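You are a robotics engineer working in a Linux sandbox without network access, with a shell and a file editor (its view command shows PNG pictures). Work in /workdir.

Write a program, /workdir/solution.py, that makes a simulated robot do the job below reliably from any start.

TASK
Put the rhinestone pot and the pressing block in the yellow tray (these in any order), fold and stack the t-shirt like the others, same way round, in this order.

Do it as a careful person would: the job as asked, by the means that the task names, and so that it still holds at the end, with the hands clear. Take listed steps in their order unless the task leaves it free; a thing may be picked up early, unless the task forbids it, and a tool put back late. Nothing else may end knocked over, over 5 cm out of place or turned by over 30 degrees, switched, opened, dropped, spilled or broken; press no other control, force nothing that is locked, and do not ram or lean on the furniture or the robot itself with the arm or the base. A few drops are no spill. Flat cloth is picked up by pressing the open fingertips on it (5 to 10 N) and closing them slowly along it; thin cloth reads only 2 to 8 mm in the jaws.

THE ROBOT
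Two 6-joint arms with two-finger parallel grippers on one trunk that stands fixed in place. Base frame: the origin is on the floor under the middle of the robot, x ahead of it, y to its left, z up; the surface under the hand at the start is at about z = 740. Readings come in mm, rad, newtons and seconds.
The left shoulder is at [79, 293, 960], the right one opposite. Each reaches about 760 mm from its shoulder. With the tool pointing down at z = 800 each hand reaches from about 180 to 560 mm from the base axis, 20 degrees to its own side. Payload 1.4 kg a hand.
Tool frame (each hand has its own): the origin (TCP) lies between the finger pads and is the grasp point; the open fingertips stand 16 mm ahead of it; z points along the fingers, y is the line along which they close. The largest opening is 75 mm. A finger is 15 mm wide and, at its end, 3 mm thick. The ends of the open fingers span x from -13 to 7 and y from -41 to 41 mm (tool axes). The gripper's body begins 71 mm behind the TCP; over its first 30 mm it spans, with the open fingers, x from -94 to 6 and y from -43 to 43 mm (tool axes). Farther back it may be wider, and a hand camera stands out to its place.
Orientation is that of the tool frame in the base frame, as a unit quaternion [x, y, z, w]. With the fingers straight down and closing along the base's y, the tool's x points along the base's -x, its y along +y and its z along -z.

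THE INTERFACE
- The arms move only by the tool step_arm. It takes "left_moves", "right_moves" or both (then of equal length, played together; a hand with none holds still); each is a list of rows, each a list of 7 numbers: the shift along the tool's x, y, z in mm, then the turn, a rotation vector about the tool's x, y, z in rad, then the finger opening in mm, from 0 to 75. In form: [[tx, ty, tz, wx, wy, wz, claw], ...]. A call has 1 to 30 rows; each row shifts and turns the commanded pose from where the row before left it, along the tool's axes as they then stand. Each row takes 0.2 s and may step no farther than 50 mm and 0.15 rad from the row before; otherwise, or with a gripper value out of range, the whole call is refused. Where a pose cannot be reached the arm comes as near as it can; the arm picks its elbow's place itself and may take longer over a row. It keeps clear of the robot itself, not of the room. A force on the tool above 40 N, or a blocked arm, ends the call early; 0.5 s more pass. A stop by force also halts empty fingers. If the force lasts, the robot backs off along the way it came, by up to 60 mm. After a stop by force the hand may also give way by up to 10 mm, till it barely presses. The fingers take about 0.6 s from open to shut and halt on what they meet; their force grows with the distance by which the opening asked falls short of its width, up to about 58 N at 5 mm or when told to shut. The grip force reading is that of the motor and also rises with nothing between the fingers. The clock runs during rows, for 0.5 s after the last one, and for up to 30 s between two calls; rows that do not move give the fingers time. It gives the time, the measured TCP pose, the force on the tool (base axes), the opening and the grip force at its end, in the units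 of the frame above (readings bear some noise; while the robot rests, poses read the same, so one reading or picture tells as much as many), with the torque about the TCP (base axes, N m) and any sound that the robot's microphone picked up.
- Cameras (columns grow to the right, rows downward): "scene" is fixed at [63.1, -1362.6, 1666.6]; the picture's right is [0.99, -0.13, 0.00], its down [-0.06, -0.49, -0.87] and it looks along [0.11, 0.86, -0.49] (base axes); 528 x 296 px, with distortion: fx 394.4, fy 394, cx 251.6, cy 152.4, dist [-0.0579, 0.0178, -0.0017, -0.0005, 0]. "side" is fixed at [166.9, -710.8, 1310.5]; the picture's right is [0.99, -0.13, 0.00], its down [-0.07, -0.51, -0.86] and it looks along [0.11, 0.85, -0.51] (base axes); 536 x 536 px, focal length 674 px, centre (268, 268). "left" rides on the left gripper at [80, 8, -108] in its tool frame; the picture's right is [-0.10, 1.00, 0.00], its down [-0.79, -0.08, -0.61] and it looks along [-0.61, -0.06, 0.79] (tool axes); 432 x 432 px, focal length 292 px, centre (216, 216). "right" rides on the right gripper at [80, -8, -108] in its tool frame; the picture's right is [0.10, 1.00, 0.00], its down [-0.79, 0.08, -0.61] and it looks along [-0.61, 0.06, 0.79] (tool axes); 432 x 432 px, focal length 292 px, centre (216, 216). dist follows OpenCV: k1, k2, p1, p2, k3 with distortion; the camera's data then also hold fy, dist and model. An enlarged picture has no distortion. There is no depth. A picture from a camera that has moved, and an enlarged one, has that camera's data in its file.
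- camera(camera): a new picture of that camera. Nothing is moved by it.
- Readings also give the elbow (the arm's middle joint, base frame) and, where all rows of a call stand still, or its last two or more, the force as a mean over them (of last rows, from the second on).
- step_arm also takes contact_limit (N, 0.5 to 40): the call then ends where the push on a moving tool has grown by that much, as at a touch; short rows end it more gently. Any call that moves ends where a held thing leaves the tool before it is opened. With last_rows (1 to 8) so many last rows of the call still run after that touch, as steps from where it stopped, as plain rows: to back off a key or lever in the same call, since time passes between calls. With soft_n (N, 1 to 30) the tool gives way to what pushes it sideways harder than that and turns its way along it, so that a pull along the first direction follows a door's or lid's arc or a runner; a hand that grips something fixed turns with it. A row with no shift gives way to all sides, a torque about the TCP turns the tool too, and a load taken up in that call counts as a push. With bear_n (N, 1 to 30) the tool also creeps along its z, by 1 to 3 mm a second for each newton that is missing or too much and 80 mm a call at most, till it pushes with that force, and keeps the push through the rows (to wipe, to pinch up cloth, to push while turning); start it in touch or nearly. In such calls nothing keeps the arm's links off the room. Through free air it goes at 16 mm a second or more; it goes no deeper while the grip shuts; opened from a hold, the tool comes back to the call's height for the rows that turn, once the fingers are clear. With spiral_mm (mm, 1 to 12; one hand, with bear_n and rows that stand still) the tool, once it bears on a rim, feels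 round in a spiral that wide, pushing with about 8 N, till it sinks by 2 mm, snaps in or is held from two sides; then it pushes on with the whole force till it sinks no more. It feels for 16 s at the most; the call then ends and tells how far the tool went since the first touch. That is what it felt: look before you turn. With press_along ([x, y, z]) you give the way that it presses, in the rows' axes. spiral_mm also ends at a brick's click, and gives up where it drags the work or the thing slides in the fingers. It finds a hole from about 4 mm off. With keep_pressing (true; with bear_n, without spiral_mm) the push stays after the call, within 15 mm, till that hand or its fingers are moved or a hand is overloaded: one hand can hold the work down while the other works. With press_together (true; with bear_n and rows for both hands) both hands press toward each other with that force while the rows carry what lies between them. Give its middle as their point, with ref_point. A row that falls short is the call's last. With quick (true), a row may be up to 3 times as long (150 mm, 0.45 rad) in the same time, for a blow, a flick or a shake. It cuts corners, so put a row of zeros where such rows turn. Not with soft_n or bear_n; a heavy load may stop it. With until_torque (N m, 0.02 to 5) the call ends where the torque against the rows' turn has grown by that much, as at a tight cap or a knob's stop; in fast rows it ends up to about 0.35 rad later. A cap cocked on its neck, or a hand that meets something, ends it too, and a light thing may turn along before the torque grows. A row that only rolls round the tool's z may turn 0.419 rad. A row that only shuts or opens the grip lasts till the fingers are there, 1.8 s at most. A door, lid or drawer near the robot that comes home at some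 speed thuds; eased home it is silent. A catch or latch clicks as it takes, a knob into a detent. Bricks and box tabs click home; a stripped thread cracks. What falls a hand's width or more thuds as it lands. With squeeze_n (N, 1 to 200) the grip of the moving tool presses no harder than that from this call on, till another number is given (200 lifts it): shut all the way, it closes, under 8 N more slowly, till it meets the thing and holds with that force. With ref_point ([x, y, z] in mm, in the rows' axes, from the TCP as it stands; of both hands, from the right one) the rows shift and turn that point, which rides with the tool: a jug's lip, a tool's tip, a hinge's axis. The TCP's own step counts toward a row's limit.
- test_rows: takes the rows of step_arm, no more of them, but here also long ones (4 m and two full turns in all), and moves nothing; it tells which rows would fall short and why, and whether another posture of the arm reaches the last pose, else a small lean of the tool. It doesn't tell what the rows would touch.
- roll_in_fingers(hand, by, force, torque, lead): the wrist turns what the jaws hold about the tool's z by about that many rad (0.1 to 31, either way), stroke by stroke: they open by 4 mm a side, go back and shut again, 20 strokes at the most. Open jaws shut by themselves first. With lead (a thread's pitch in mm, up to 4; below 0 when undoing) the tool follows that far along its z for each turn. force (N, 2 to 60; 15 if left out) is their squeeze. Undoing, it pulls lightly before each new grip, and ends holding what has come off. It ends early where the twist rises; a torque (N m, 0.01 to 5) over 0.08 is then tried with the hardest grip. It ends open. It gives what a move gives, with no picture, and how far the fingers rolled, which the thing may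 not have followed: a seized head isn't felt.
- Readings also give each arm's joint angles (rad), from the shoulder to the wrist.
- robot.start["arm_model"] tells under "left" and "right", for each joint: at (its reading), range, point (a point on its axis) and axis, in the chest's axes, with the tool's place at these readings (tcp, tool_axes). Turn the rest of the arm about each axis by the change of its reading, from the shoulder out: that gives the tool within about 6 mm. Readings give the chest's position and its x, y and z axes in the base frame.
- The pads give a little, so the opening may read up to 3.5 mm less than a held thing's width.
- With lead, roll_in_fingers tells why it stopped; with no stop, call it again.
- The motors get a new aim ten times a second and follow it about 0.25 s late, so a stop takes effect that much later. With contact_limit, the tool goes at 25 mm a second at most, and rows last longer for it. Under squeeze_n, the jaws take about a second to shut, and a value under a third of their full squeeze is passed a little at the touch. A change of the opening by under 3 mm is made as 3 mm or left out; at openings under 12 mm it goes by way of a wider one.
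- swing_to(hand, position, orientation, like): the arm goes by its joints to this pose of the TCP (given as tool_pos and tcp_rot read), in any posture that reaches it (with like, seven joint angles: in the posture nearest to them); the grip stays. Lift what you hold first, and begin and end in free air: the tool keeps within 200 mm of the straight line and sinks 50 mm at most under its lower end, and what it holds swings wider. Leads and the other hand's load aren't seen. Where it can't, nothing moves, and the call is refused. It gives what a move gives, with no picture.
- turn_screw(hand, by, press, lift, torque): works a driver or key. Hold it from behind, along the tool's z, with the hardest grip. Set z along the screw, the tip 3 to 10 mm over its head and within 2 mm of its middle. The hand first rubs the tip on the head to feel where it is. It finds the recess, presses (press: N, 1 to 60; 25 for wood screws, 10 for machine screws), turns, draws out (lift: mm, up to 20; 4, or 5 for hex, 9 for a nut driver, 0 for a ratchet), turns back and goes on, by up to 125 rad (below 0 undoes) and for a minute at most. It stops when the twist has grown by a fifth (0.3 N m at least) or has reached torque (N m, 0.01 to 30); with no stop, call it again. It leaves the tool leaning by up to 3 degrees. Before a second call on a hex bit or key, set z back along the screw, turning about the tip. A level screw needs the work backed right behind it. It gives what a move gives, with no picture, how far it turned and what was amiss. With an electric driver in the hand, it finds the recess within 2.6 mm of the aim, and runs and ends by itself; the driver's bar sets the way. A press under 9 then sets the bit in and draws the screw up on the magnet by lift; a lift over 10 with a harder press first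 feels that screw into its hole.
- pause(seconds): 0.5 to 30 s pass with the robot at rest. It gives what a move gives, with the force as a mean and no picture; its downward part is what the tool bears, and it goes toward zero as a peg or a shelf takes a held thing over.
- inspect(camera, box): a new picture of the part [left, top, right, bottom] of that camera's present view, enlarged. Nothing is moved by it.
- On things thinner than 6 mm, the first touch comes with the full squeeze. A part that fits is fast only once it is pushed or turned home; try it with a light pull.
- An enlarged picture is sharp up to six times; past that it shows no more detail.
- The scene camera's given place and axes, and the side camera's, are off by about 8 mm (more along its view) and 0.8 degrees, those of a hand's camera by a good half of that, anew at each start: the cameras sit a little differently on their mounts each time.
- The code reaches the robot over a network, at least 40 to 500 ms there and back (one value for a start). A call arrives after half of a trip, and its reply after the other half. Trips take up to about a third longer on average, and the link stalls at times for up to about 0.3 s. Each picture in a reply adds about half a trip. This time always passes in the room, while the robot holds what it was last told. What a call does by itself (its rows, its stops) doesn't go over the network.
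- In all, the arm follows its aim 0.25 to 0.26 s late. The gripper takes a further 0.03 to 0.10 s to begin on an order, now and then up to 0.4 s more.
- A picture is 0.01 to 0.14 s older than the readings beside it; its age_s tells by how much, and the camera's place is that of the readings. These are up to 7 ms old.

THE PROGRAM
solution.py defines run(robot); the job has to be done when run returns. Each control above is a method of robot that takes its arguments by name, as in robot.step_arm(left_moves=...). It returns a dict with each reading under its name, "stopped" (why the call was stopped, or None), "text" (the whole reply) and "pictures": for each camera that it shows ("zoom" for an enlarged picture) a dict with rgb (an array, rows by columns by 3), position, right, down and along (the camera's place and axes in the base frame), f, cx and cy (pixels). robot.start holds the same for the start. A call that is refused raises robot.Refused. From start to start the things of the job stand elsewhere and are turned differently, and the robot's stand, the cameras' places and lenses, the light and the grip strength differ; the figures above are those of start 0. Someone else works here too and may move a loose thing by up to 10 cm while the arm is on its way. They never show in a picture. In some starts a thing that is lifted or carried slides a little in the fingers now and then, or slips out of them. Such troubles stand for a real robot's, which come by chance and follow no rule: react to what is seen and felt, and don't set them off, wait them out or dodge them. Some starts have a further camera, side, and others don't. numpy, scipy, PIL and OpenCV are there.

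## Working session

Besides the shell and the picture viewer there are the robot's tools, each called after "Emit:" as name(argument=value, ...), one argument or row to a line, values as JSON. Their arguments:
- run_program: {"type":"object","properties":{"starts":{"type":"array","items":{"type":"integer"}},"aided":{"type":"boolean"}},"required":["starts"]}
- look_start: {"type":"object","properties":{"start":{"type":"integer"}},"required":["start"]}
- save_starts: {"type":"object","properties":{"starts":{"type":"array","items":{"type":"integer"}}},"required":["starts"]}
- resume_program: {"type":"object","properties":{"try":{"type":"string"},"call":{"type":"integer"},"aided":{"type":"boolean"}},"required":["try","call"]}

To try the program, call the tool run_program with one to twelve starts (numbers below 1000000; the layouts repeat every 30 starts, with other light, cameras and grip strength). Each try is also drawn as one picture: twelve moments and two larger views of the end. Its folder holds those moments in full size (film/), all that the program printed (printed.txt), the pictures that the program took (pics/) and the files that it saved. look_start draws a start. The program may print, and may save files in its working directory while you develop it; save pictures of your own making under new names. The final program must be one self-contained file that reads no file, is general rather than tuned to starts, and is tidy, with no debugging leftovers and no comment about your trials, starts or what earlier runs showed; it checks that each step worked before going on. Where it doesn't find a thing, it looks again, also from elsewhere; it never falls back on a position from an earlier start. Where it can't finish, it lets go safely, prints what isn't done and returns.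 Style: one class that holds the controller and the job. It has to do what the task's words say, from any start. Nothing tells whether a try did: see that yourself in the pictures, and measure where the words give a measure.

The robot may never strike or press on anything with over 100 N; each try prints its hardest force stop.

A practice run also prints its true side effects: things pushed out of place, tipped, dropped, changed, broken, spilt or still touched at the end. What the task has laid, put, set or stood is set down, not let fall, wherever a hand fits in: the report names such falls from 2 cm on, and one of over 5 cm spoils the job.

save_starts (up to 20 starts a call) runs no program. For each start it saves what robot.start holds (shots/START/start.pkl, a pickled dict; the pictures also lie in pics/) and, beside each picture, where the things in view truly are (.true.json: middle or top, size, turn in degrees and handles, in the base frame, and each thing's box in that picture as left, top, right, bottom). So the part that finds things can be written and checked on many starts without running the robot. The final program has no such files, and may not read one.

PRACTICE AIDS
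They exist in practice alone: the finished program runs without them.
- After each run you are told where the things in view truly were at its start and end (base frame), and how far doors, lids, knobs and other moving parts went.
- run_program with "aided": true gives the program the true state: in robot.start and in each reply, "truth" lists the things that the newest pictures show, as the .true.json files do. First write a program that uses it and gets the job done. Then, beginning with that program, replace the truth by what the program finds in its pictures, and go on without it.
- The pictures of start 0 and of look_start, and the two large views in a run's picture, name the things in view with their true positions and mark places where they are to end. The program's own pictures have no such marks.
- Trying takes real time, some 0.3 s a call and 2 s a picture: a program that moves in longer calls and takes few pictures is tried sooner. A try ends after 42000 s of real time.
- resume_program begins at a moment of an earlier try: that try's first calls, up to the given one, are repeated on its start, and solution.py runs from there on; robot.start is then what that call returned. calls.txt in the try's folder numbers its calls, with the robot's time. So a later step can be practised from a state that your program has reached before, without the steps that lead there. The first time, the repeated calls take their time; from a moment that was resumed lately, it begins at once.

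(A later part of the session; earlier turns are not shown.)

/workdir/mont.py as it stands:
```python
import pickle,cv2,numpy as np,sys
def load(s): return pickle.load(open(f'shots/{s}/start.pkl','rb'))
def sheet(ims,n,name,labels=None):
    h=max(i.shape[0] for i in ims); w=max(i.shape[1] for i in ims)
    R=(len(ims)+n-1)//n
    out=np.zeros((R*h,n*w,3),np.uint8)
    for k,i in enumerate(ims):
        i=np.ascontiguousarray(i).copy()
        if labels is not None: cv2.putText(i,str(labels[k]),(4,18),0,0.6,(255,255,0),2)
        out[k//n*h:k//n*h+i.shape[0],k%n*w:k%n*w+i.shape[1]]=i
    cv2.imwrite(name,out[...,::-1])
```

```bash
cd /workdir && sed -n 760,1070p job.py; cat dev.py t.py
```

```text
                self.line(at(35), step=15)
            else:
                self.travel(at(65), rest=0)
            push = 5 + deeper / 8
            self.line(at(12), step=20, rest=1)
            self.line(at(2), rows=3, rest=2, push=(0, push))
            caught.update({hand: self.pose(hand)[0][:2] - grips[hand][1] * opening / 2 for hand in hands})
            for _ in range(3):
                if self.jaws(hands, 0.0, rows=3, push=(push, push), squeeze_n=200):
                    break
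            self.shift(hands, 14 * UP, rows=2, rest=1)
            hands = [hand for hand in hands if not self.holds(hand)]
            if not hands:
                return caught
            self.note("MISSED", hands)  # dev
            self.jaws(hands, opening)
            self.shift(hands, 25 * UP)
        raise RuntimeError("the cloth could not be pinched")

    def scan(self):
        """Views of the shirt from hem to collar."""
        views = self.peek("left", placed([130, 0], self.shirt)) + self.peek("right", placed([350, 0], self.shirt))
        self.mosaic(views, placed([220, 0], self.shirt))  # dev
        return views

    def turn_over(self, side, spots, crease, drag=0.0):
        """Pinch the shirt's edge at spots (along, across) and lay it over the crease, drawing the
        shirt toward that side by drag on the way."""
        out = heading(self.shirt[2] + side * np.pi / 2)
        places = {hand: placed([u, side * v], self.shirt) for hand, (u, v) in spots.items()}
        self.park(*HANDS)
        caught = self.pinch({hand: (place, out[:2], tool(self.shirt[2], rad(np.interp(place[0], [520, 630], [0, 25]))))
                             for hand, place in places.items()}, 40.0)
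        hands = sorted(spots, key=lambda hand: spots[hand][0])
        start = {hand: self.goal(hand)[1] for hand in hands}
        held = {hand: local(caught[hand], self.shirt) * [1, side] for hand in hands}
        self.note("held", {h: p.round() for h, p in held.items()})  # dev
        self.shirt[:2] += np.mean([self.pose(hand)[0][:2] - caught[hand] for hand in hands], 0)

        def point(hand, across, height):
            return np.r_[placed([held[hand][0], side * across], self.shirt), TABLE + 4 + height]

        def arc(hand, angle):
            line = np.interp(held[hand][0], [0, 430], crease)
            radius = held[hand][1] - line
            return point(hand, line + radius * np.cos(angle), 0.8 * radius * np.sin(angle) + 9 * angle / np.pi)

        first = rad(30)
        if drag > 20:
            self.line({hand: (point(hand, 0.64 * v, 0.6 * v), start[hand], None) for hand, (_, v) in held.items()})
            self.shirt[:2] += drag * out[:2]
            self.line({hand: (point(hand, 0.784 * v, 0.6 * v), start[hand], None) for hand, (_, v) in held.items()},
                      step=20, rest=1)
            first = rad(80)
        self.line({hand: (arc(hand, first), start[hand], None) for hand in hands}, rows=2)
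        end = {hand: rot(heading(self.shirt[2]) * side * rad(30 * (SIDE[hand] != side))) @ start[hand] for hand in hands}
        self.follow({hand: [(arc(hand, first + (np.pi - first) * t), blend(start[hand], end[hand], min(1, 1.3 * t)), 0.0, 0.0)
                            for t in np.r_[np.linspace(0.1, 1, 10), 1]] for hand in hands})
        self.jaws(hands, 30.0)
        self.shift(hands, 9 * UP - 12 * out, step=10)
        self.shift(hands, -28 * out, step=10)
        self.shift(hands, 45 * UP, back=45, step=25)
        self.park(*hands)

    def fold_side(self, side, crease, drag=0.0):
        """Fold one side in; returns how far from the middle the fold lies at the hem and the shoulder."""
        own = HANDS[side < 0]
        spots = {own: (325, 222), OTHER[own]: (max(35, 262 - self.shirt[0]), 135)}
        for _ in range(3):
            self.turn_over(side, spots, crease, drag)
            edge = self.rim(self.scan(), TABLE + 4, TABLE + 9)
            if side > 0:
                self.shirt = align(edge, SHIRT, self.shirt, 70)
            points = local(edge, self.shirt) * [1, side]
            points = points[(np.abs(points - [220, 0]) < [240, 275]).all(1)]
            spots, drag = {}, 0.0
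            for hand, part in ((own, points[:, 0] > 235), (OTHER[own], points[:, 0] < 120)):
                if part.sum() > 30 and np.percentile(points[part, 1], 95) > crease.max() + 42:
                    u, v = points[part][points[part, 1] >= np.percentile(points[part, 1], 90)].mean(0)
                    spots[hand] = np.clip(u, max(35, 262 - self.shirt[0]), 340), v - 28
            if not spots:
                return side * border(edge, self.shirt, 1, side, side * crease.mean(), (0, 430)), edge
            self.note("REFOLD", spots)  # dev
        raise RuntimeError("a side of the t-shirt would not stay folded")

    def rub(self, way, yaws, thickness):
        """Press the right hand's open fingers on the cloth, and take it along a way over the table."""
        self.park("left")
        self.travel({"right": (np.r_[way[0], TABLE + 85], tool(yaws[0]), 75.0)}, rest=0)
        self.line({"right": (np.r_[way[0], TABLE + 25], None, None)}, step=20, rest=1)
        self.line({"right": (np.r_[way[0], TABLE + thickness], None, None)}, rows=4, rest=1, push=(0, 4))
        self.follow({"right": [(np.r_[p, TABLE + thickness], tool(yaw), 75.0, 4.0) for p, yaw in zip(way, yaws)]})
        self.shift(["right"], 70 * UP, step=15)

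    def fold_sides(self):
        """Fold both sides in and leave the hem where both hands get at it; returns half its width."""
        self.shirt = align(self.rim(self.scan(), TABLE + 3, TABLE + 3), SHIRT, self.shirt)
        left = self.fold_side(1, CREASE, min(-12, self.tray_edge() - 125) - self.shirt[1])[0]
        self.note("left", left.round(), self.shirt.round(2))  # dev
        edge = self.fold_side(-1, CREASE - np.clip(left - CREASE, -12, 12) / 2)[1]
        for _ in range(3):
            self.shirt, length, sides = fit_folded(edge, self.shirt, 440)
            self.note("strip", self.shirt.round(2), round(length), sides.round().tolist())  # dev
            if length < 380 or np.abs(sides).max() > 125:
                raise RuntimeError("the t-shirt's sides are not folded straight")
            if self.shirt[0] > 236:
                return np.abs(sides[:, 0]).mean()
            ahead = 262 - self.shirt[0]
            self.rub([placed([335 + ahead * t, 0], self.shirt) for t in np.linspace(0, 1, 8)], [self.shirt[2]] * 8, 6)
            self.shirt[:2] = placed([ahead - 8, 0], self.shirt)
            edge = self.rim(self.scan(), TABLE + 4, TABLE + 9)
        raise RuntimeError("the t-shirt's hem is too near to be pinched")

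    def carry(self, pose, along, half, z, lean=(30, 30), pitch=0.0, **options):
        """Move both hands, half a span to each side of a point of the line pose."""
        nod = rot(-heading(pose[2] + np.pi / 2) * rad(pitch))
        done = self.line({hand: (np.r_[placed([along, side * half], pose), z], nod @ tool(pose[2] - side * np.pi / 2, rad(tilt)), None)
                          for (hand, side), tilt in zip(SIDE.items(), lean)}, **options)
        if not (done and all(self.holds(hand) for hand in HANDS)):
            raise RuntimeError("the cloth slipped out of the fingers")

    def pinch_edge(self, pose, half, bite, opening):
        """Pinch both corners of the edge whose middle is at pose; the cloth lies ahead of it."""
        self.park(*HANDS)
        facing = wrap(pose[2], np.pi)
        sign = round(np.cos(pose[2] - facing))
        caught = self.pinch({hand: (placed([bite, sign * side * half], pose), -heading(pose[2])[:2],
                                    tool(facing - side * np.pi / 2, rad(30))) for hand, side in SIDE.items()}, opening)
        tips = np.array([self.pose(hand)[0] for hand in HANDS])
        return local(np.mean(list(caught.values()), 0), pose)[0], norm(tips[0] - tips[1]) / 2, tips.mean(0)[:2]

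    def unroll(self, way):
        """Let go of an edge, and stroke out the roll that the pinch has left in it."""
        self.jaws(HANDS, 30.0)
        self.shift(HANDS, 4 * UP + 30 * way, step=10)
        self.shift(HANDS, 15 * UP + 25 * way, back=45, step=20)
        self.shift(HANDS, 50 * UP)
        self.park(*HANDS)

    def halve(self, half):
        """Lay the hem over the collar, with the shirt drawn nearer on the way."""
        bite, half, _ = self.pinch_edge(self.shirt, max(58, half - 24), 33, 40.0)
        self.carry(self.shirt, bite + 10, half, TABLE + 74)
        self.shirt[:2] += heading(self.shirt[2])[:2] * (150 - self.shirt[0])
        self.carry(self.shirt, bite + 80, half, TABLE + 174, step=20, rest=1)
        self.carry(self.shirt, 250, half, TABLE + 169)
        self.carry(self.shirt, 340, half, TABLE + 109)
        self.carry(self.shirt, self.V["hem"] - bite, half, TABLE + 26, step=25, rest=1)
        self.unroll(heading(self.shirt[2]))
        return np.r_[placed([225, 0], self.shirt), self.shirt[2]]

    def find_packet(self, pose):
        """The halved shirt whose fold's middle is about at pose: that pose, its length and its sides."""
        for hand in ("right", "left"):
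            views = self.peek(hand, placed([110, 0], pose))
            self.mosaic(views, placed([110, 0], pose), TABLE + 10, 200, 'pack')  # dev
            with suppress(RuntimeError):
                found = fit_folded(self.rim(views, TABLE + 4, TABLE + 14), pose, 220)
                self.note("packet", found[0][:2].round(), np.degrees(found[0][2]).round(), round(found[1]), found[2].round().tolist())  # dev
                if abs(found[1] - 220) < 45:
                    return found
        raise RuntimeError("the t-shirt is not folded in half")

    def spin(self, packet, angle):
        """Turn the packet on the table under the open fingers, and leave it next to the tray."""
        start = placed([105, 0], packet)
        turn = wrap(angle - packet[2] + np.pi / 2) - np.pi / 2
        turn = turn - 2 * np.pi * (turn > np.pi / 2)
        turn += np.sign(turn) * rad(12)
        end = np.array([435.0, min(35, self.tray_edge() - 118)])
        wide = np.array([440.0, min(0, self.tray_edge() - 155)]) if abs(turn) > 1 else end
        shares = np.linspace(0, 1, 30)
        way = np.array([np.interp(shares, [0, 0.2, 0.8, 1], axis) for axis in np.array([start, wide, wide, end]).T]).T
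        self.rub(way, rad(32) + turn * (shares - 0.5), 8)
        return np.r_[end - 105 * heading(angle)[:2], angle]

    def shove(self, pile, goal):
        """Slide the pile to a pose on its left or right: far with open fingers, or a little with shut ones."""
        turn = goal[2] - pile[2]
        along, across = local(goal, pile + [0, 0, turn / 2])
        side, count = np.sign(across), int(abs(across) / 13) + 1
        poses = [pile]
        for _ in range(count):
            step = placed([along / count, across / count], poses[-1] + [0, 0, turn / count / 2])
            poses.append(np.r_[step, poses[-1][2] + turn / count])
        opening, limit = (75.0, 45) if abs(across) > 130 else (2.0, 78)
        offset = np.clip((115 ** 2 * turn - side * 95 * along) / across, -limit, limit)

        def at(pose, gap, height):
            place = placed([offset, -side * (103 + gap)], pose)
            return np.r_[place, TABLE + height], tool(min(pose[2] - side * np.pi / 2, self.yaw_limit(place)), rad(-2)), opening

        self.note("shove", pile[:2].round(), np.degrees(pile[2]).round(), goal[:2].round(), np.degrees(goal[2]).round(), round(offset))  # dev
        self.park("left")
        self.travel({"right": at(pile, 32, 130)}, rest=0)
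        self.line({"right": at(pile, 32, 7)}, step=20, rest=1, level=300)
        self.line({"right": at(pile, 0, 7)}, step=10, level=300)
        self.follow({"right": [(*at(pose, 0, 7), 0.0) for pose in [*poses[1:], poses[-1], poses[-1]]]}, level=300)
        self.shot("pushed", goal, 220)  # dev
        self.line({"right": at(poses[-1], 32, 14)}, step=12, level=300)
        self.line({"right": at(poses[-1], 38, 140)}, level=300)
        return goal

    def yaw_limit(self, place):
        """How far to the left the right hand can turn over a place."""
        return bearing(place - self.model["right"]["points"][0, :2]) + self.model["right"]["limits"][5, 1] - 0.05

    def fetch_pile(self, pile, y):
        """Slide the pile to that y, ending nearly square to the robot and within both hands' reach."""
        for _ in range(3):
            way = y - pile[1]
            if way < 25:
                return pile
            angle = pile[2] + np.clip(0.15 - pile[2], -way / 650, way / 650)
            x = np.clip(410, *(pile[0] - way * np.tan((pile[2] + angle) / 2 + rad([12, -12]))))
            pile = self.find_pile("pile", [self.shove(pile, np.array([x, y, angle])), pile], 110)[0]
        raise RuntimeError("the pile would not slide")

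    def stack(self, packet, length, sides, pile):
        """Hang the packet from its shoulders and hem, and lay it on the pile from the near edge on, collar up."""
        edge = np.r_[placed([length - 12, 0], packet), packet[2] + np.pi]
        _, half, middle = self.pinch_edge(edge, np.abs(sides[:, 1]).mean() - 22, self.V["bite"], self.V["bite"] + 10.0)
        self.shot("grip", packet, 260)  # dev
        here, half, lean = np.r_[middle, edge[2]], half + 2, (40, 22)
        top, end = PILE_TOP + length + 45 - self.V["bite"], length / 2 - 12 - self.V["bite"] / 2
        self.carry(here, 30, half, TABLE + 100)
        self.carry(here, 80, half, TABLE + 180)
        self.carry(here, 90, half, top + 20)
        self.carry(pile, -110, half, top + 20, lean, rest=1)
        self.shot("over", pile, 260)  # dev
        self.carry(pile, -104, half, top - 25, lean, step=20)
        self.carry(pile, -5, half, PILE_TOP + 120, lean, step=20)
        self.carry(pile, end - 22, half, PILE_TOP + 55, lean, self.V["pitch"], step=20)
        self.carry(pile, end, half, PILE_TOP + 22, lean, self.V["pitch"], step=15, rest=1)
        self.shot("laid", pile, 260)  # dev
        self.unroll(heading(pile[2]))

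    def return_pile(self, name, pile, home):
        """Slide the pile back to where it stood; returns its pose and its outline."""
        spots = [pile, home]
        for tries_left in range(4, -1, -1):
            pile, edge = self.find_pile(name, spots, 130)
            self.note("pile at", pile[:2].round(), np.degrees(pile[2]).round(), "home", home[:2].round(), np.degrees(home[2]).round())  # dev
            way = local(pile, home)[1]
            if way < 22 or not tries_left:
                break
            goal = home
            if way > 150:
                angle = min(home[2], self.yaw_limit(placed([0, 160], home)) - np.pi / 2)
                if home[2] - angle > rad(6):
                    goal = np.r_[placed([0, 50 + 90 * (home[2] - angle)], np.r_[home[:2], (home[2] + angle) / 2]), angle]
            spots = [self.shove(pile, goal), pile]
        if norm(pile[:2] - home[:2]) > 48 or abs(pile[2] - home[2]) > rad(28):
            raise RuntimeError("the pile is not back in its place")
        return pile, edge

    def fold_and_stack(self):
        spots = [placed(spot, self.shirt) for spot in ((200, -390), (200, -550), (380, -450))]
        self.mark("stowed", spots=spots)  # dev
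        half = self.fold_sides()
        self.mark("strip", spots=spots, half=half)  # dev
        packet = self.find_packet(self.halve(half))[0]
        self.mark("halved", packet=packet, spots=spots)  # dev
        home = self.find_pile("pile", spots, 170)[0]
        for _ in range(3):
            packet, length, sides = self.find_packet(self.spin(packet, np.pi))
            if abs(wrap(packet[2] - np.pi)) < rad(18):
                break
        else:
            raise RuntimeError("the t-shirt would not turn round")
        name, pile = "pile", home
        try:
            pile = self.fetch_pile(home, placed([110, 0], packet)[1] - 240)
            packet, length, sides = self.find_packet(packet)
            self.mark("ready", packet=packet, length=length, sides=sides, pile=pile, place=home)  # dev
            self.stack(packet, length, sides, pile)
            name = "stack"
        finally:
            self.release()
            pile, edge = self.return_pile(name, pile, home)
        beyond = (np.abs(local(edge, pile)) - [115, 95]).max(1)
        self.note("beyond", np.percentile(beyond[beyond < 100], [50, 90, 97]).round())  # dev
        if np.percentile(beyond[beyond < 100], 97) > 25:
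            raise RuntimeError("the t-shirt hangs over the edge of the pile")

    # ---- the job

    def release(self):
        """Lower whatever is still held, let it go and move the hands out of the way."""
        shut = [hand for hand in HANDS if self.width[hand] < 1]
        if shut:
            drop = max(0.0, min(self.pose(hand)[0][2] for hand in shut) - PILE_TOP - 25)
            self.shift(shut, -drop * UP, step=20)
            self.jaws(shut, 60.0)
        self.park(*sorted(HANDS, key=lambda hand: self.goal(hand)[0][0]))

    def work(self):
        steps = [(self.survey, "finding the t-shirt"), (self.fill_tray, "putting the pot and the block in the tray"),
                 (self.fold_and_stack, "folding and stacking the t-shirt")]
        try:
            while steps:
                steps[0][0]()
                steps.pop(0)
        except (RuntimeError, self.robot.Refused) as trouble:
            print(f"Not done: {'; '.join(text for _, text in steps)} ({trouble}).")
        with suppress(RuntimeError, self.robot.Refused):
            self.release()


def run(robot):
    Job(robot).work()


import time,pickle,os,re,inspect,traceback
START=int(re.search(r'start(\d+)',os.getcwd()).group(1)) if 'start' in os.getcwd() else 0
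def ypr(R):
    z=R[:,2]; return np.degrees([np.arctan2(-R[0,1],R[1,1]),np.arctan2(z[0],-z[2]),np.arctan2(z[1],-z[2])]).round().astype(int)
class Dev(Job):
    shots=True
    def setup(s,robot):
        s.t0=time.time(); s.f=open('log.txt','w'); s.n=0; s.truth=robot.start.get('truth',[]); s.robot=robot; s.count=0
    def __init__(s,robot):
        s.setup(robot); s.cams=robot.start['pictures']; super().__init__(robot)
    def note(s,*a):
        if a[0]=='TROUBLE': a=('TROUBLE',[l for l in a[1].split('\n') if not l.startswith(('left_','right_','chest','clock','left joints','right joints'))])
        print('  ',*a,file=s.f,flush=True)
    def caller(s):
        return ([f.function for f in inspect.stack(0)[2:9] if f.function not in('follow','line','travel','send','run','<module>','shift','jaws','scan','<dictcomp>')]+[''])[0]
    def send(s,tracks,**k):
        goal={h:s.fingertips(h,t[-1][0]) for h,t in tracks.items()}
        ok=super().send(tracks,**k)
        for h in tracks:
            p,R=s.pose(h); F=np.array(s.now.get(h+'_mean force',s.now[h+'_ft_force']))
            print(f"[{time.time()-s.t0:.0f}s c{s.now['clock']}] {s.caller()} {h[0]} p{p.round(0)} err{(p-goal[h][0]).round(0)} ypr{ypr(R)} F{F.round(1)} w{s.now[h+'_width']} g{s.now[h+'_finger_force']}".replace('. ',' ').replace('.]',']'),file=s.f,flush=True)
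        return ok
    def look(s,hand):
        r=s.robot.camera(camera=hand); s.truth=r.get('truth',s.truth); s.n+=1
        v=s.view(hand,r['pictures'][hand])
        pickle.dump(dict(v,rgb=r['pictures'][hand]['rgb'],truth=s.truth,hidden=s.hidden.get(hand)),open(f'v{s.n:02d}_{hand}.pkl','wb'))
        return v
    def mark(s,tag,**k):
        s.note('MARK',tag,'clock',s.now['clock'])
        pickle.dump(dict({n:v for n,v in s.__dict__.items() if n in ('model','error','hidden','shirt','seen','blocks','joints','aim','drag','width','cams')},**k),open(f'{tag}.pkl','wb'))
    def logtruth(s):
        for t in s.truth:
            if t['name']=='teal t-shirt': s.note('TRUTH',t['centre'],'neck',t.get('neck'),'top',t['top_z'],'open',t['lies_open'])
        P=[(t['centre'][:2],t['yaw']+90) for t in s.truth if t['name'].startswith('folded')]
        if P: s.note('TRUTH pile',P)
    def shot(s,tag,at,r=330):
        if not s.shots: return
        c='side' if 'side' in s.cams else 'scene'; pic=s.cams[c]
        q=(np.r_[at[:2],780]-pic['position'])@np.array([pic['right'],pic['down'],pic['along']]).T
        u=np.array([pic['cx'],pic['cy']])+pic['f']*q[:2]/q[2]; k=pic['f']*r/q[2]; H,W=pic['rgb'].shape[:2]
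        try: rep=s.robot.inspect(camera=c,box=[int(max(0,u[0]-k)),int(max(0,u[1]-k)),int(min(W,u[0]+k)),int(min(H,u[1]+k))])
        except Exception as e: return
        s.n+=1; cv2.imwrite(f's{s.n:02d}_{tag}.png',rep['pictures']['zoom']['rgb'][...,::-1])
    def mosaic(s,views,spot,z=748,r=280,tag='scan'):
        if not views: return
        X,Y=np.meshgrid(spot[0]+np.arange(r,-r,-1.),spot[1]+np.arange(r,-r,-1.),indexing='ij'); tot=0;cnt=1e-9
        for v in views:
            px=np.nan_to_num(project(v,np.stack([X,Y,X*0+z],-1)),nan=-9).astype(np.float32)
            w=cv2.distanceTransform(np.pad(~s.hidden[v['hand']],1).astype(np.uint8),cv2.DIST_L2,3)[1:-1,1:-1]**4
            w=cv2.remap(w,px,None,cv2.INTER_LINEAR)[...,None]; tot=tot+w*cv2.remap(v['rgb'],px,None,cv2.INTER_CUBIC); cnt=cnt+w
        im=(tot/cnt).clip(0,255).astype(np.uint8)
        for k in range(-250,251,50):
            for j in range(-250,251,50): cv2.circle(im,(r+k,r+j),1,(255,0,0),-1)
        s.n+=1; s.count+=1; cv2.imwrite(f"t{s.n:02d}_{tag}.png",im[...,::-1]); s.logtruth()
def resumed(robot,folder,tag):
    d=Dev.__new__(Dev); d.setup(robot)
    d.__dict__.update(pickle.load(open(f'/workdir/runs/{folder}/{tag}.pkl','rb')))
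    d.now=robot.pause(seconds=0.5)
    for h in HANDS: d.width[h]=min(75.,d.now[h+'_width']); d.anchor(h)
    return d
def pop():
    import fcntl
    with open('/workdir/queue.txt','r+') as f:
        fcntl.flock(f,fcntl.LOCK_EX); L=f.read().strip().split('\n'); f.seek(0); f.truncate(); f.write('\n'.join(L[1:])+'\n')
    return eval('dict('+L[0]+')')
def run(robot):
    k=[30,32,33,36,37,38,41,44,45,46,47,50].index(START)
    Dev.V=dict(bite=(42,52)[k%2],pitch=(0,20)[k//2%2],hem=432)
    d=Dev(robot); d.note(Dev.V)
    try: d.work()
    except Exception: d.note(traceback.format_exc()); print('CRASH')
```

```bash
cd /workdir && diff old/job_018.py job.py; cat st.py ev.py; cat runs/019_start33/log.txt | tail -40
```

```text
767c767,769
<             self.jaws(hands, 0.0, rows=3, push=(push, push), squeeze_n=200)
---
>             for _ in range(3):
>                 if self.jaws(hands, 0.0, rows=3, push=(push, push), squeeze_n=200):
>                     break
806c808
<         if drag > 10:
---
>         if drag > 20:
855c857
<         left = self.fold_side(1, CREASE, min(-22, self.tray_edge() - 125) - self.shirt[1])[0]
---
>         left = self.fold_side(1, CREASE, min(-12, self.tray_edge() - 125) - self.shirt[1])[0]
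888a891,898
>     def unroll(self, way):
>         """Let go of an edge, and stroke out the roll that the pinch has left in it."""
>         self.jaws(HANDS, 30.0)
>         self.shift(HANDS, 4 * UP + 30 * way, step=10)
>         self.shift(HANDS, 15 * UP + 25 * way, back=45, step=20)
>         self.shift(HANDS, 50 * UP)
>         self.park(*HANDS)
> 
897,900c907,908
<         self.carry(self.shirt, 438 - bite, half, TABLE + 26, step=25, rest=1)
<         self.jaws(HANDS, 30.0)
<         self.shift(HANDS, 30 * UP + 15 * heading(self.shirt[2]), back=40, step=25)
<         self.park(*HANDS)
---
>         self.carry(self.shirt, self.V["hem"] - bite, half, TABLE + 26, step=25, rest=1)
>         self.unroll(heading(self.shirt[2]))
928,939c936,950
<     def shove(self, pile, goal, side):
<         """Slide the pile to its left (side 1) or right along an arc, with the fingertips on the table."""
<         chord = goal[:2] - pile[:2]
<         turn = np.clip(2 * wrap(bearing(chord) - side * np.pi / 2 - pile[2]), -norm(chord) / 330, norm(chord) / 330)
<         angles = pile[2] + turn * np.linspace(0, 1, int(norm(chord) / 13) + 2)
<         way = np.cumsum([heading(angle + side * np.pi / 2)[:2] for angle in (angles[1:] + angles[:-1]) / 2], 0)
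<         way = np.vstack([[0, 0], way * norm(chord) / norm(way[-1])]) + pile[:2]
<         offset = side * 120 ** 2 * turn / norm(chord)
< 
<         def at(k, gap, height):
<             return (np.r_[placed([offset, -side * (103 + gap)], np.r_[way[k], angles[k]]), TABLE + height],
<                     tool(angles[k] - side * np.pi / 2, rad(-5)), 75.0)
---
>     def shove(self, pile, goal):
>         """Slide the pile to a pose on its left or right: far with open fingers, or a little with shut ones."""
>         turn = goal[2] - pile[2]
>         along, across = local(goal, pile + [0, 0, turn / 2])
>         side, count = np.sign(across), int(abs(across) / 13) + 1
>         poses = [pile]
>         for _ in range(count):
>             step = placed([along / count, across / count], poses[-1] + [0, 0, turn / count / 2])
>             poses.append(np.r_[step, poses[-1][2] + turn / count])
>         opening, limit = (75.0, 45) if abs(across) > 130 else (2.0, 78)
>         offset = np.clip((115 ** 2 * turn - side * 95 * along) / across, -limit, limit)
> 
>         def at(pose, gap, height):
>             place = placed([offset, -side * (103 + gap)], pose)
>             return np.r_[place, TABLE + height], tool(min(pose[2] - side * np.pi / 2, self.yaw_limit(place)), rad(-2)), opening
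941c952
<         self.note("shove", np.degrees(turn).round(), round(offset))  # dev
---
>         self.note("shove", pile[:2].round(), np.degrees(pile[2]).round(), goal[:2].round(), np.degrees(goal[2]).round(), round(offset))  # dev
943,948c954,957
<         self.travel({"right": at(0, 32, 130)}, rest=0)
<         self.line({"right": at(0, 32, 14)}, step=20, level=300)
<         self.line({"right": at(0, 22, 4)}, rows=3, rest=1, push=(0, 1), level=300)
<         self.line({"right": at(0, 0, 4)}, step=10, push=(1, 1), level=300)
<         self.follow({"right": [(*at(k, 0, 4), 1.0) for k in range(1, len(way))]}, level=300)
<         self.line({"right": at(-1, 0, 10)}, rows=2, rest=2, level=300)
---
>         self.travel({"right": at(pile, 32, 130)}, rest=0)
>         self.line({"right": at(pile, 32, 7)}, step=20, rest=1, level=300)
>         self.line({"right": at(pile, 0, 7)}, step=10, level=300)
>         self.follow({"right": [(*at(pose, 0, 7), 0.0) for pose in [*poses[1:], poses[-1], poses[-1]]]}, level=300)
950,952c959,965
<         self.line({"right": at(-1, 32, 12)}, step=12, level=300)
<         self.line({"right": at(-1, 38, 140)}, level=300)
<         return np.r_[way[-1], angles[-1]]
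---
>         self.line({"right": at(poses[-1], 32, 14)}, step=12, level=300)
>         self.line({"right": at(poses[-1], 38, 140)}, level=300)
>         return goal
> 
>     def yaw_limit(self, place):
>         """How far to the left the right hand can turn over a place."""
>         return bearing(place - self.model["right"]["points"][0, :2]) + self.model["right"]["limits"][5, 1] - 0.05
955c968
<         """Slide the pile to that y, ending square to the robot and within both hands' reach."""
---
>         """Slide the pile to that y, ending nearly square to the robot and within both hands' reach."""
957c970,971
<             if y - pile[1] < 25:
---
>             way = y - pile[1]
>             if way < 25:
959,962c973,975
<             angles = rad(np.arange(-20, 21.0))
<             xs = pile[0] - (y - pile[1]) * np.tan((pile[2] + angles) / 2)
<             cost = ((xs - 420) / 65) ** 4 + ((angles - 0.03) / 0.15) ** 2 + ((angles - pile[2]) * 380 / (y - pile[1])) ** 4
<             pile = self.find_pile("pile", [self.shove(pile, np.array([xs[cost.argmin()], y]), 1), pile], 110)[0]
---
>             angle = pile[2] + np.clip(0.15 - pile[2], -way / 650, way / 650)
>             x = np.clip(410, *(pile[0] - way * np.tan((pile[2] + angle) / 2 + rad([12, -12]))))
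>             pile = self.find_pile("pile", [self.shove(pile, np.array([x, y, angle])), pile], 110)[0]
966,967c979,981
<         """Hang the packet from its fold and lay it on the pile from the far edge on, collar up."""
<         _, half, middle = self.pinch_edge(packet, np.abs(sides[:, 0]).mean() - 22, 42, 50.0)
---
>         """Hang the packet from its shoulders and hem, and lay it on the pile from the near edge on, collar up."""
>         edge = np.r_[placed([length - 12, 0], packet), packet[2] + np.pi]
>         _, half, middle = self.pinch_edge(edge, np.abs(sides[:, 1]).mean() - 22, self.V["bite"], self.V["bite"] + 10.0)
969,976c983,988
<         here, half, far = np.r_[middle, packet[2] + np.pi], half + 2, (50, 15)
<         pile = np.r_[placed([0, -local(middle, packet)[1]], pile), pile[2]]
<         self.note("off middle", local(middle, packet).round())  # dev
<         top = PILE_TOP + length + 15
<         self.carry(here, -30, half, TABLE + 100)
<         self.carry(here, -90, half, TABLE + 190)
<         self.carry(here, -110, half, top + 20)
<         self.carry(pile, self.V["far"] + 10, half, top + 20, far, rest=1)
---
>         here, half, lean = np.r_[middle, edge[2]], half + 2, (40, 22)
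>         top, end = PILE_TOP + length + 45 - self.V["bite"], length / 2 - 12 - self.V["bite"] / 2
>         self.carry(here, 30, half, TABLE + 100)
>         self.carry(here, 80, half, TABLE + 180)
>         self.carry(here, 90, half, top + 20)
>         self.carry(pile, -110, half, top + 20, lean, rest=1)
978,981c990,993
<         self.carry(pile, self.V["far"], half, top - 20, far, step=20)
<         self.carry(pile, self.V["far"] - 110, half, PILE_TOP + 130, far, 15, step=20)
<         self.carry(pile, 22 - self.V["end"], half, PILE_TOP + 55, (40, 22), 30, step=20)
<         self.carry(pile, -self.V["end"], half, PILE_TOP + 20, (36, 26), 30, step=15, rest=1)
---
>         self.carry(pile, -104, half, top - 25, lean, step=20)
>         self.carry(pile, -5, half, PILE_TOP + 120, lean, step=20)
>         self.carry(pile, end - 22, half, PILE_TOP + 55, lean, self.V["pitch"], step=20)
>         self.carry(pile, end, half, PILE_TOP + 22, lean, self.V["pitch"], step=15, rest=1)
983,988c995
<         self.jaws(HANDS, 30.0)
<         if self.V["sweep"]:
<             self.shift(HANDS, 4 * UP - 30 * heading(pile[2]), step=10)
<         self.shift(HANDS, 10 * UP - 25 * heading(pile[2]), back=45, step=20)
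<         self.shift(HANDS, 60 * UP)
<         self.park(*HANDS)
---
>         self.unroll(heading(pile[2]))
993c1000
<         for _ in range(4):
---
>         for tries_left in range(4, -1, -1):
996c1003,1004
<             if local(home, pile)[1] > -22:
---
>             way = local(pile, home)[1]
>             if way < 22 or not tries_left:
998c1006,1011
<             spots = [self.shove(pile, home, -1), pile]
---
>             goal = home
>             if way > 150:
>                 angle = min(home[2], self.yaw_limit(placed([0, 160], home)) - np.pi / 2)
>                 if home[2] - angle > rad(6):
>                     goal = np.r_[placed([0, 50 + 90 * (home[2] - angle)], np.r_[home[:2], (home[2] + angle) / 2]), angle]
>             spots = [self.shove(pile, goal), pile]
import sys,glob,cv2,numpy as np
from mont import sheet
# usage: st.py RUN SIZE NCOLS 'scan:-1,pack:0,top:0' [starts]
run=int(sys.argv[1]); S=int(sys.argv[2]); n=int(sys.argv[3]); starts=sys.argv[5:]
ds=[d for d in sorted(glob.glob(f'runs/{run:03d}_*'),key=lambda d:int(d.split('start')[1].split('_')[0])) if not starts or d.split('start')[1].split('_')[0] in starts]
ims=[];names=[]
for d in ds:
    for p in sys.argv[4].split(','):
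        tag,k=p.split(':'); fs=sorted(glob.glob(f'{d}/[st]*_{tag}.png'),key=lambda f:int(f.split('/')[-1][1:].split('_')[0]))
        try: f=fs[int(k)]; im=cv2.imread(f)[...,::-1]
        except IndexError: im=np.zeros((S,S,3),np.uint8)
        if tag in('pack','top','stack','pile') and im.shape[0]==400: im=im[40:-40,40:-40]
        if tag=='scan' and im.shape[0]==560: im=im[30:-30,30:-30]
        k=S/max(im.shape[:2]); im=cv2.resize(im,None,fx=k,fy=k,interpolation=cv2.INTER_AREA if k<1 else cv2.INTER_CUBIC)[:S,:S]
        im=(255*(im/max(1,np.percentile(im,97))).clip(0,1)**0.85).astype(np.uint8)
        ims.append(cv2.copyMakeBorder(im,0,S-im.shape[0],0,S-im.shape[1],cv2.BORDER_CONSTANT)); names.append(d.split('start')[1]+' '+tag)
sheet(ims,n,'v.png',names)
import pickle,glob,sys,numpy as np
from job import *
np.set_printoptions(suppress=True,linewidth=200)
run=int(sys.argv[1])
def L(d): return [pickle.load(open(f,'rb'))['truth'] for f in sorted(glob.glob(d+'/v*.pkl'))]
for d in sorted(glob.glob(f'runs/{run:03d}_*'),key=lambda d:int(d.split('start')[1].split('_')[0])):
    Ts=L(d); out=d.split('start')[1]; last=None; offs=[]
    for T in Ts:
        P=sorted([t for t in T if t['name'].startswith('folded')],key=lambda t:-t['centre'][2]); S=[t for t in T if t['name']=='teal t-shirt']
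        if len(P)==2:
            pose=np.r_[P[0]['centre'][:2],rad(P[0]['yaw']+90)]; o=tuple(local(P[1]['centre'],pose).round().astype(int).tolist())
            if not offs or offs[-1]!=o: offs.append(o)
            if S and S[0]['centre'][2]>770 and (last is None or '-l' in sys.argv): last=(S[0],pose)
    if last:
        s,pose=last; f=lambda p:' '.join(f"{a:.0f}" for a in [*local(p,pose),p[2]-782])
        out+=f" ctr({f(s['centre'])}) neck({f(s['neck'])}) top{s['top_z']-782:.0f} op{s['lies_open']} C "+'|'.join(f(c) for c in s['corners'])+' hem '+'|'.join(f(c) for c in s['own_corners'][:2])
    print(out,offs if '-o' in sys.argv else '')
[106s c84.5] peek l p[ 353  329 1019] err[-1 -0  1] ypr[2 8 0] F[ 0.8 -0.4  1 ] w75.0 g0.0
   match tray [472. 336.] 3.0 0.88
[110s c87.4] peek l p[ 268  297 1006] err[ 0 -2  0] ypr[0 0 0] F[0.9 0  0.8] w75.0 g0.0
   match pot [522. 340.] 60.0 0.54
[115s c90.9] peek l p[501 339 899] err[5 0 3] ypr[2 2 0] F[-3  -0.2 -1.3] w75.0 g0.1
   match pot [520. 338.] 60.0 0.73
[119s c94.5] peek l p[214 418 987] err[-2  1  1] ypr[16  0  0] F[ 0.5 -0.1  0.4] w75.0 g0.0
   match block [272. 436.] -50.0 0.89
   grip cost 0.3
[127s c98.9] move_to_tray l p[270 436 839] err[-2 -0 -1] ypr[-50   6  -8] F[-0.2  0.2  0.7] w75.0 g0.1
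   match block [274. 434.] -50.0 0.89
[131s c101.9] move_to_tray l p[272 432 792] err[-2 -2 -2] ypr[-50   6  -8] F[0.8 0.2 1.3] w63.0 g0.2
   match block [274. 434.] -50.0 0.87
[135s c104.6] settle l p[271 432 749] err[-3 -2 -0] ypr[-50   6  -8] F[0.5 1  0.8] w63.0 g0.1
[138s c107.7] move_to_tray l p[272 433 748] err[-2 -1 -1] ypr[-50   6  -8] F[-0.1  0.4  1.4] w35.8 g15.4
[141s c109.3] move_to_tray l p[274 433 791] err[-0 -1 -2] ypr[-50   6  -8] F[ 0.4  0.3 -0.9] w35.8 g15.7
[146s c112.5] move_to_tray l p[443 334 792] err[-1 -0  0] ypr[ 3 10  1] F[-2.2 -0.5 -0.8] w35.8 g15.6
   match tray [474. 332.] 3.0 0.44
   match tray [474. 332.] 3.0 0.44
[154s c116.3] settle l p[443 334 779] err[-1 -0  2] ypr[ 3 10  1] F[0.3 0.5 0.8] w35.8 g16.0
[157s c118.2] move_to_tray l p[442 334 751] err[-2 -0  1] ypr[ 3 10  1] F[-0.4  0.5  1.7] w35.8 g15.1
[159s c119.6] let_go l p[443 334 751] err[-1 -0  1] ypr[ 3 10  1] F[0.2 0.2 1.3] w53.7 g0.1
[161s c121.1] let_go l p[444 334 791] err[-1 -0 -4] ypr[ 3 10  1] F[ 0   0.5 -1.7] w53.7 g0.0
[162s c122.3] let_go l p[447 335 850] err[ 3  0 -5] ypr[ 3 11  1] F[-0.2  1.2 -0.2] w53.7 g0.2
[164s c124.5] peek l p[ 353  330 1018] err[-1 -1 -1] ypr[2 9 1] F[-0.3 -0.6 -0.6] w74.7 g0.1
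   match tray [472. 336.] 3.0 0.79
[168s c127.3] peek l p[ 400  334 1019] err[-2  1  0] ypr[2 9 1] F[-1.8 -0  -1.5] w74.7 g0.0
   match pot [520. 338.] 60.0 0.63
[171s c130.0] peek l p[214 418 985] err[-2  0 -1] ypr[16 -1  0] F[0.8 0.5 0.8] w74.7 g0.1
   match block [268. 618.] 0.0 0.36
   TROUBLE ['the left forearm leant on something, up to 45 N', 'hardest press of base, trunk or arm so far: 41 N', 'stops so far: 1', 'stopped in row 7 (left hand): the arm was blocked (forearm on something outside); the commanded pose is now the measured one']
[177s c133.7] peek l p[228 498 966] err[ -18 -108   70] ypr[20 -6 -4] F[-0.8 -1.9 -1.6] w74.7 g0.0
[178s c134.9] peek l p[ 230  499 1002] err[ 2  1 -4] ypr[20 -3 -1] F[ 0.2 -0.4  0.1] w74.7 g0.1
   TROUBLE ['the left forearm leant on something, up to 38 N', 'hardest press of base, trunk or arm so far: 41 N', 'stops so far: 2', 'stopped in row 4 (left hand): the arm was blocked (forearm on something outside); the commanded pose is now the measured one']
[180s c137.2] peek l p[ 225  500 1006] err[ -21 -106  110] ypr[19 -4 -3] F[ 0 -1  0] w74.7 g0.2
[181s c138.3] peek l p[ 222  498 1045] err[-3 -2  0] ypr[19  3  6] F[ 0.9 -0.4  0.1] w74.7 g0.0
   TROUBLE ['the left forearm leant on something, up to 47 N', 'hardest press of base, trunk or arm so far: 47 N', 'stops so far: 3', 'stopped in row 5 (left hand): the arm was blocked (forearm on something outside); the commanded pose is now the measured one']
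[183s c140.8] peek l p[ 231  516 1020] err[-14 -90 124] ypr[20  2  3] F[-0.1  0.4  0.4] w74.7 g0.0
[184s c141.8] peek l p[ 232  515 1060] err[ 0 -0  1] ypr[20  7  8] F[-0.7 -0.3  0 ] w74.7 g0.1
[186s c143.8] park l p[258 350 945] err[-2 -0  0] ypr[ 0 -1  0] F[1.3 1.4 0.9] w74.7 g0.0
```

```bash
cd /workdir && ls runs/019_start33 | head -50; ls runs/019_start33/film; ls shots | head -40; python - <<'E'
import json,glob
for s in (3,):
    for f in glob.glob(f'shots/{s}/pics/*scene*.true.json'):
        for t in json.load(open(f)) if isinstance(json.load(open(f)),list) else json.load(open(f)).get('things',[]):
            print({k:v for k,v in t.items() if k in('name','centre','size','yaw','top_z')})
E
```

```text
calls.txt
film
film.png
log.txt
pics
printed.txt
s18_take.png
s20_put.png
s27_take.png
s29_put.png
solution.py
v01_left.pkl
v02_right.pkl
v03_left.pkl
v04_left.pkl
v05_left.pkl
v06_left.pkl
v07_right.pkl
v08_right.pkl
v09_right.pkl
v10_right.pkl
v11_left.pkl
v12_left.pkl
v13_left.pkl
v14_left.pkl
v15_left.pkl
v16_left.pkl
v17_left.pkl
v19_left.pkl
v21_left.pkl
v22_left.pkl
v23_left.pkl
v24_left.pkl
v25_left.pkl
v26_left.pkl
v28_left.pkl
v30_left.pkl
v31_left.pkl
v32_left.pkl
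00_0s.png
01_12s.png
02_26s.png
03_38s.png
04_51s.png
05_64s.png
06_78s.png
07_91s.png
08_105s.png
09_120s.png
10_135s.png
11_144s.png
0
1
10
11
12
13
14
15
16
17
18
19
2
20
21
22
23
24
25
26
27
28
29
3
30
31
32
33
34
35
36
37
38
39
4
5
6
7
8
9
{'name': 'rhinestone pot', 'centre': [350.0, 287.0, 756.0], 'size': [42.0, 42.0, 33.0], 'yaw': -122.0}
{'name': 'yellow tray', 'size': [96.0, 156.0], 'yaw': -90.0}
{'name': 'pressing block', 'centre': [293.0, 425.0, 753.0], 'size': [75.0, 36.0, 26.0], 'yaw': -49.0}
{'name': 'teal t-shirt', 'centre': [443.0, -20.0, 742.0], 'top_z': 748.0}
{'name': 'yellow tray', 'centre': [487.0, 318.0, 752.0], 'size': [110.0, 170.0, 24.0], 'yaw': -90.0}
```

View /workdir/runs/019_start33/film.png

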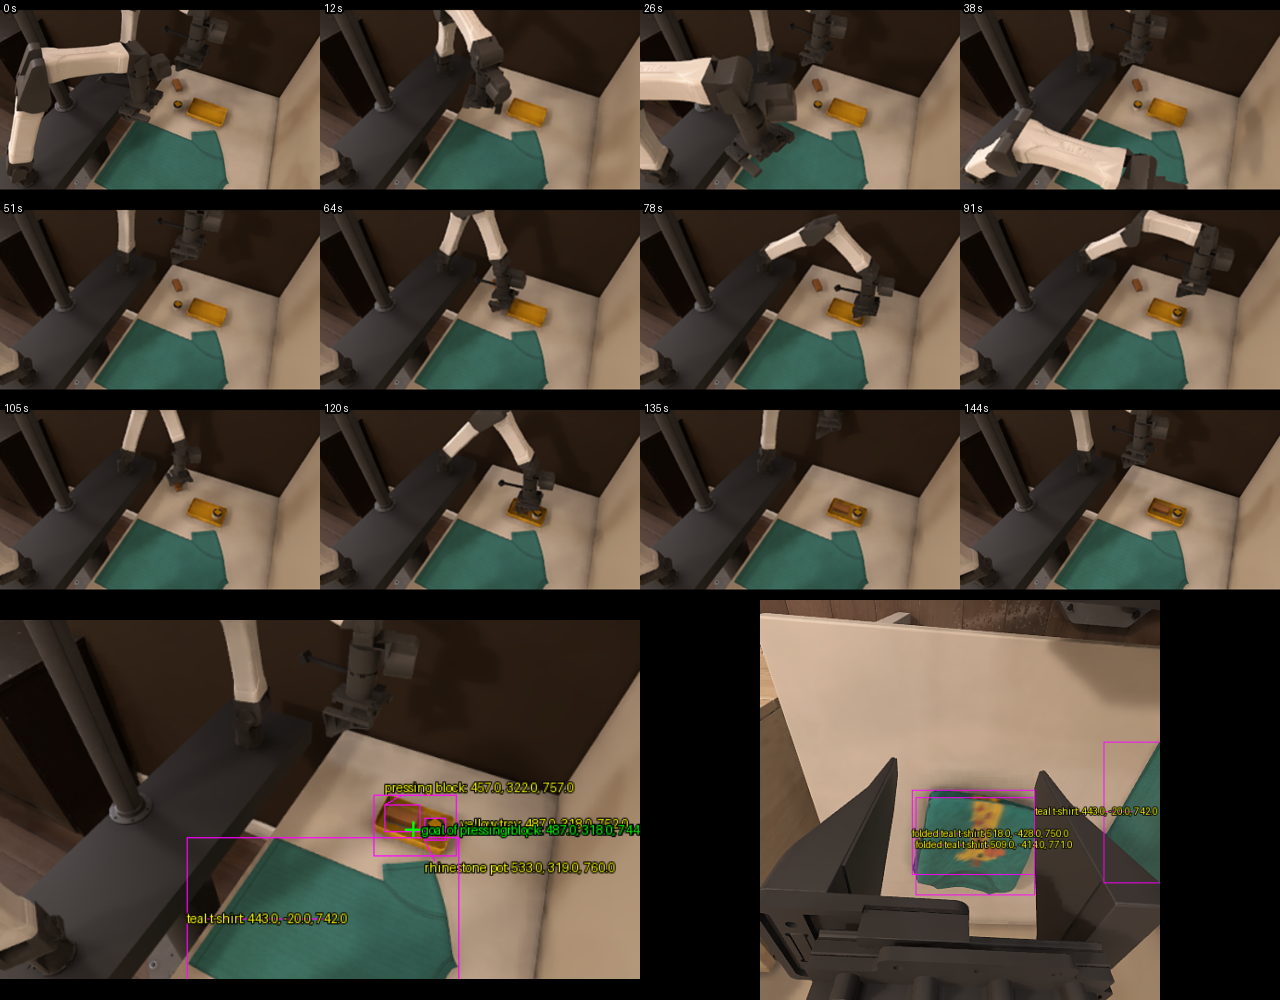

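```bash
cd /workdir && cat mont.py && python - <<'E'
import glob,cv2,json,numpy as np
from mont import sheet
ims=[];names=[]
for s in range(30):
    f=glob.glob(f'shots/{s}/pics/*scene.png')[0]
    im=cv2.imread(f)[...,::-1]; im=cv2.resize(im,(352,197),interpolation=cv2.INTER_AREA)
    im=(255*(im/max(1,np.percentile(im,98))).clip(0,1)**0.7).astype(np.uint8)
    ims.append(im); names.append(str(s))
sheet(ims,5,'v.png',names)
for s in range(30):
    T=[]
    for f in glob.glob(f'shots/{s}/pics/*.true.json'):
        j=json.load(open(f)); T+= j if isinstance(j,list) else j.get('things',[])
    D={}
    for t in T:
        if 'centre' in t: D[t['name'][:9]]=[int(a) for a in t['centre'][:2]]
    print(s,D)
E
```

```text
import pickle,cv2,numpy as np,sys
def load(s): return pickle.load(open(f'shots/{s}/start.pkl','rb'))
def sheet(ims,n,name,labels=None):
    h=max(i.shape[0] for i in ims); w=max(i.shape[1] for i in ims)
    R=(len(ims)+n-1)//n
    out=np.zeros((R*h,n*w,3),np.uint8)
    for k,i in enumerate(ims):
        i=np.ascontiguousarray(i).copy()
        if labels is not None: cv2.putText(i,str(labels[k]),(4,18),0,0.6,(255,255,0),2)
        out[k//n*h:k//n*h+i.shape[0],k%n*w:k%n*w+i.shape[1]]=i
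    cv2.imwrite(name,out[...,::-1])
0 {'rhineston': [247, 198], 'pressing ': [283, 103], 'teal t-sh': [443, -170], 'yellow tr': [487, 168]}
1 {'rhineston': [299, 292], 'pressing ': [327, 201], 'teal t-sh': [493, -70], 'yellow tr': [482, 294]}
2 {'rhineston': [457, 309], 'pressing ': [384, 151], 'teal t-sh': [543, -120], 'yellow tr': [587, 218]}
3 {'rhineston': [350, 287], 'pressing ': [293, 425], 'teal t-sh': [443, -20], 'yellow tr': [487, 318]}
4 {'rhineston': [345, 410], 'pressing ': [311, 236], 'teal t-sh': [443, -20], 'yellow tr': [487, 318]}
5 {'rhineston': [334, 239], 'pressing ': [370, 146], 'teal t-sh': [493, -120], 'yellow tr': [537, 218]}
6 {'rhineston': [507, 419], 'pressing ': [425, 195], 'teal t-sh': [543, -70], 'yellow tr': [587, 268]}
7 {'rhineston': [365, 263], 'pressing ': [417, 172], 'teal t-sh': [543, -170], 'yellow tr': [587, 168]}
8 {'rhineston': [320, 276], 'pressing ': [296, 143], 'teal t-sh': [493, -70], 'yellow tr': [537, 268]}
9 {'rhineston': [311, 150], 'pressing ': [297, 248], 'teal t-sh': [493, -120], 'yellow tr': [537, 218]}
10 {'rhineston': [259, 252], 'pressing ': [323, 155], 'teal t-sh': [443, -120], 'yellow tr': [487, 218]}
11 {'rhineston': [362, 352], 'pressing ': [364, 262], 'teal t-sh': [543, -70], 'yellow tr': [522, 317]}
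12 {'rhineston': [432, 197], 'pressing ': [398, 93], 'teal t-sh': [543, -170], 'yellow tr': [587, 168]}
13 {'rhineston': [338, 358], 'pressing ': [410, 357], 'teal t-sh': [493, -70], 'yellow tr': [537, 268]}
14 {'rhineston': [304, 172], 'pressing ': [410, 109], 'teal t-sh': [493, -120], 'yellow tr': [537, 218], 'folded te': [446, -502]}
15 {'rhineston': [402, 287], 'pressing ': [359, 146], 'teal t-sh': [543, -120], 'yellow tr': [587, 218]}
16 {'rhineston': [349, 362], 'pressing ': [416, 182], 'teal t-sh': [543, -70], 'yellow tr': [587, 268]}
17 {'rhineston': [428, 280], 'pressing ': [364, 197], 'teal t-sh': [543, -70], 'yellow tr': [587, 268]}
18 {'rhineston': [348, 248], 'pressing ': [374, 100], 'teal t-sh': [543, -170], 'yellow tr': [535, 196]}
19 {'rhineston': [405, 402], 'pressing ': [323, 227], 'teal t-sh': [443, -70], 'yellow tr': [487, 268]}
20 {'rhineston': [283, 136], 'pressing ': [257, 46], 'teal t-sh': [443, -170], 'yellow tr': [487, 168]}
21 {'rhineston': [279, 60], 'pressing ': [267, 159], 'teal t-sh': [443, -170], 'yellow tr': [487, 168]}
22 {'rhineston': [318, 342], 'pressing ': [260, 194], 'teal t-sh': [443, -70], 'yellow tr': [487, 268]}
23 {'rhineston': [377, 261], 'pressing ': [386, 129], 'teal t-sh': [493, -120], 'yellow tr': [537, 218]}
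24 {'rhineston': [265, 355], 'pressing ': [302, 239], 'teal t-sh': [443, -20], 'yellow tr': [487, 318]}
25 {'rhineston': [448, 155], 'pressing ': [350, 262], 'teal t-sh': [543, -170], 'yellow tr': [587, 168]}
26 {'rhineston': [394, 427], 'pressing ': [300, 198], 'teal t-sh': [493, -20], 'yellow tr': [537, 318]}
27 {'rhineston': [320, 306], 'pressing ': [276, 212], 'teal t-sh': [443, -70], 'yellow tr': [487, 268]}
28 {'rhineston': [365, 118], 'pressing ': [445, 55], 'teal t-sh': [493, -170], 'yellow tr': [537, 168]}
29 {'rhineston': [546, 283], 'pressing ': [375, 134], 'teal t-sh': [543, -170], 'yellow tr': [587, 168]}
```

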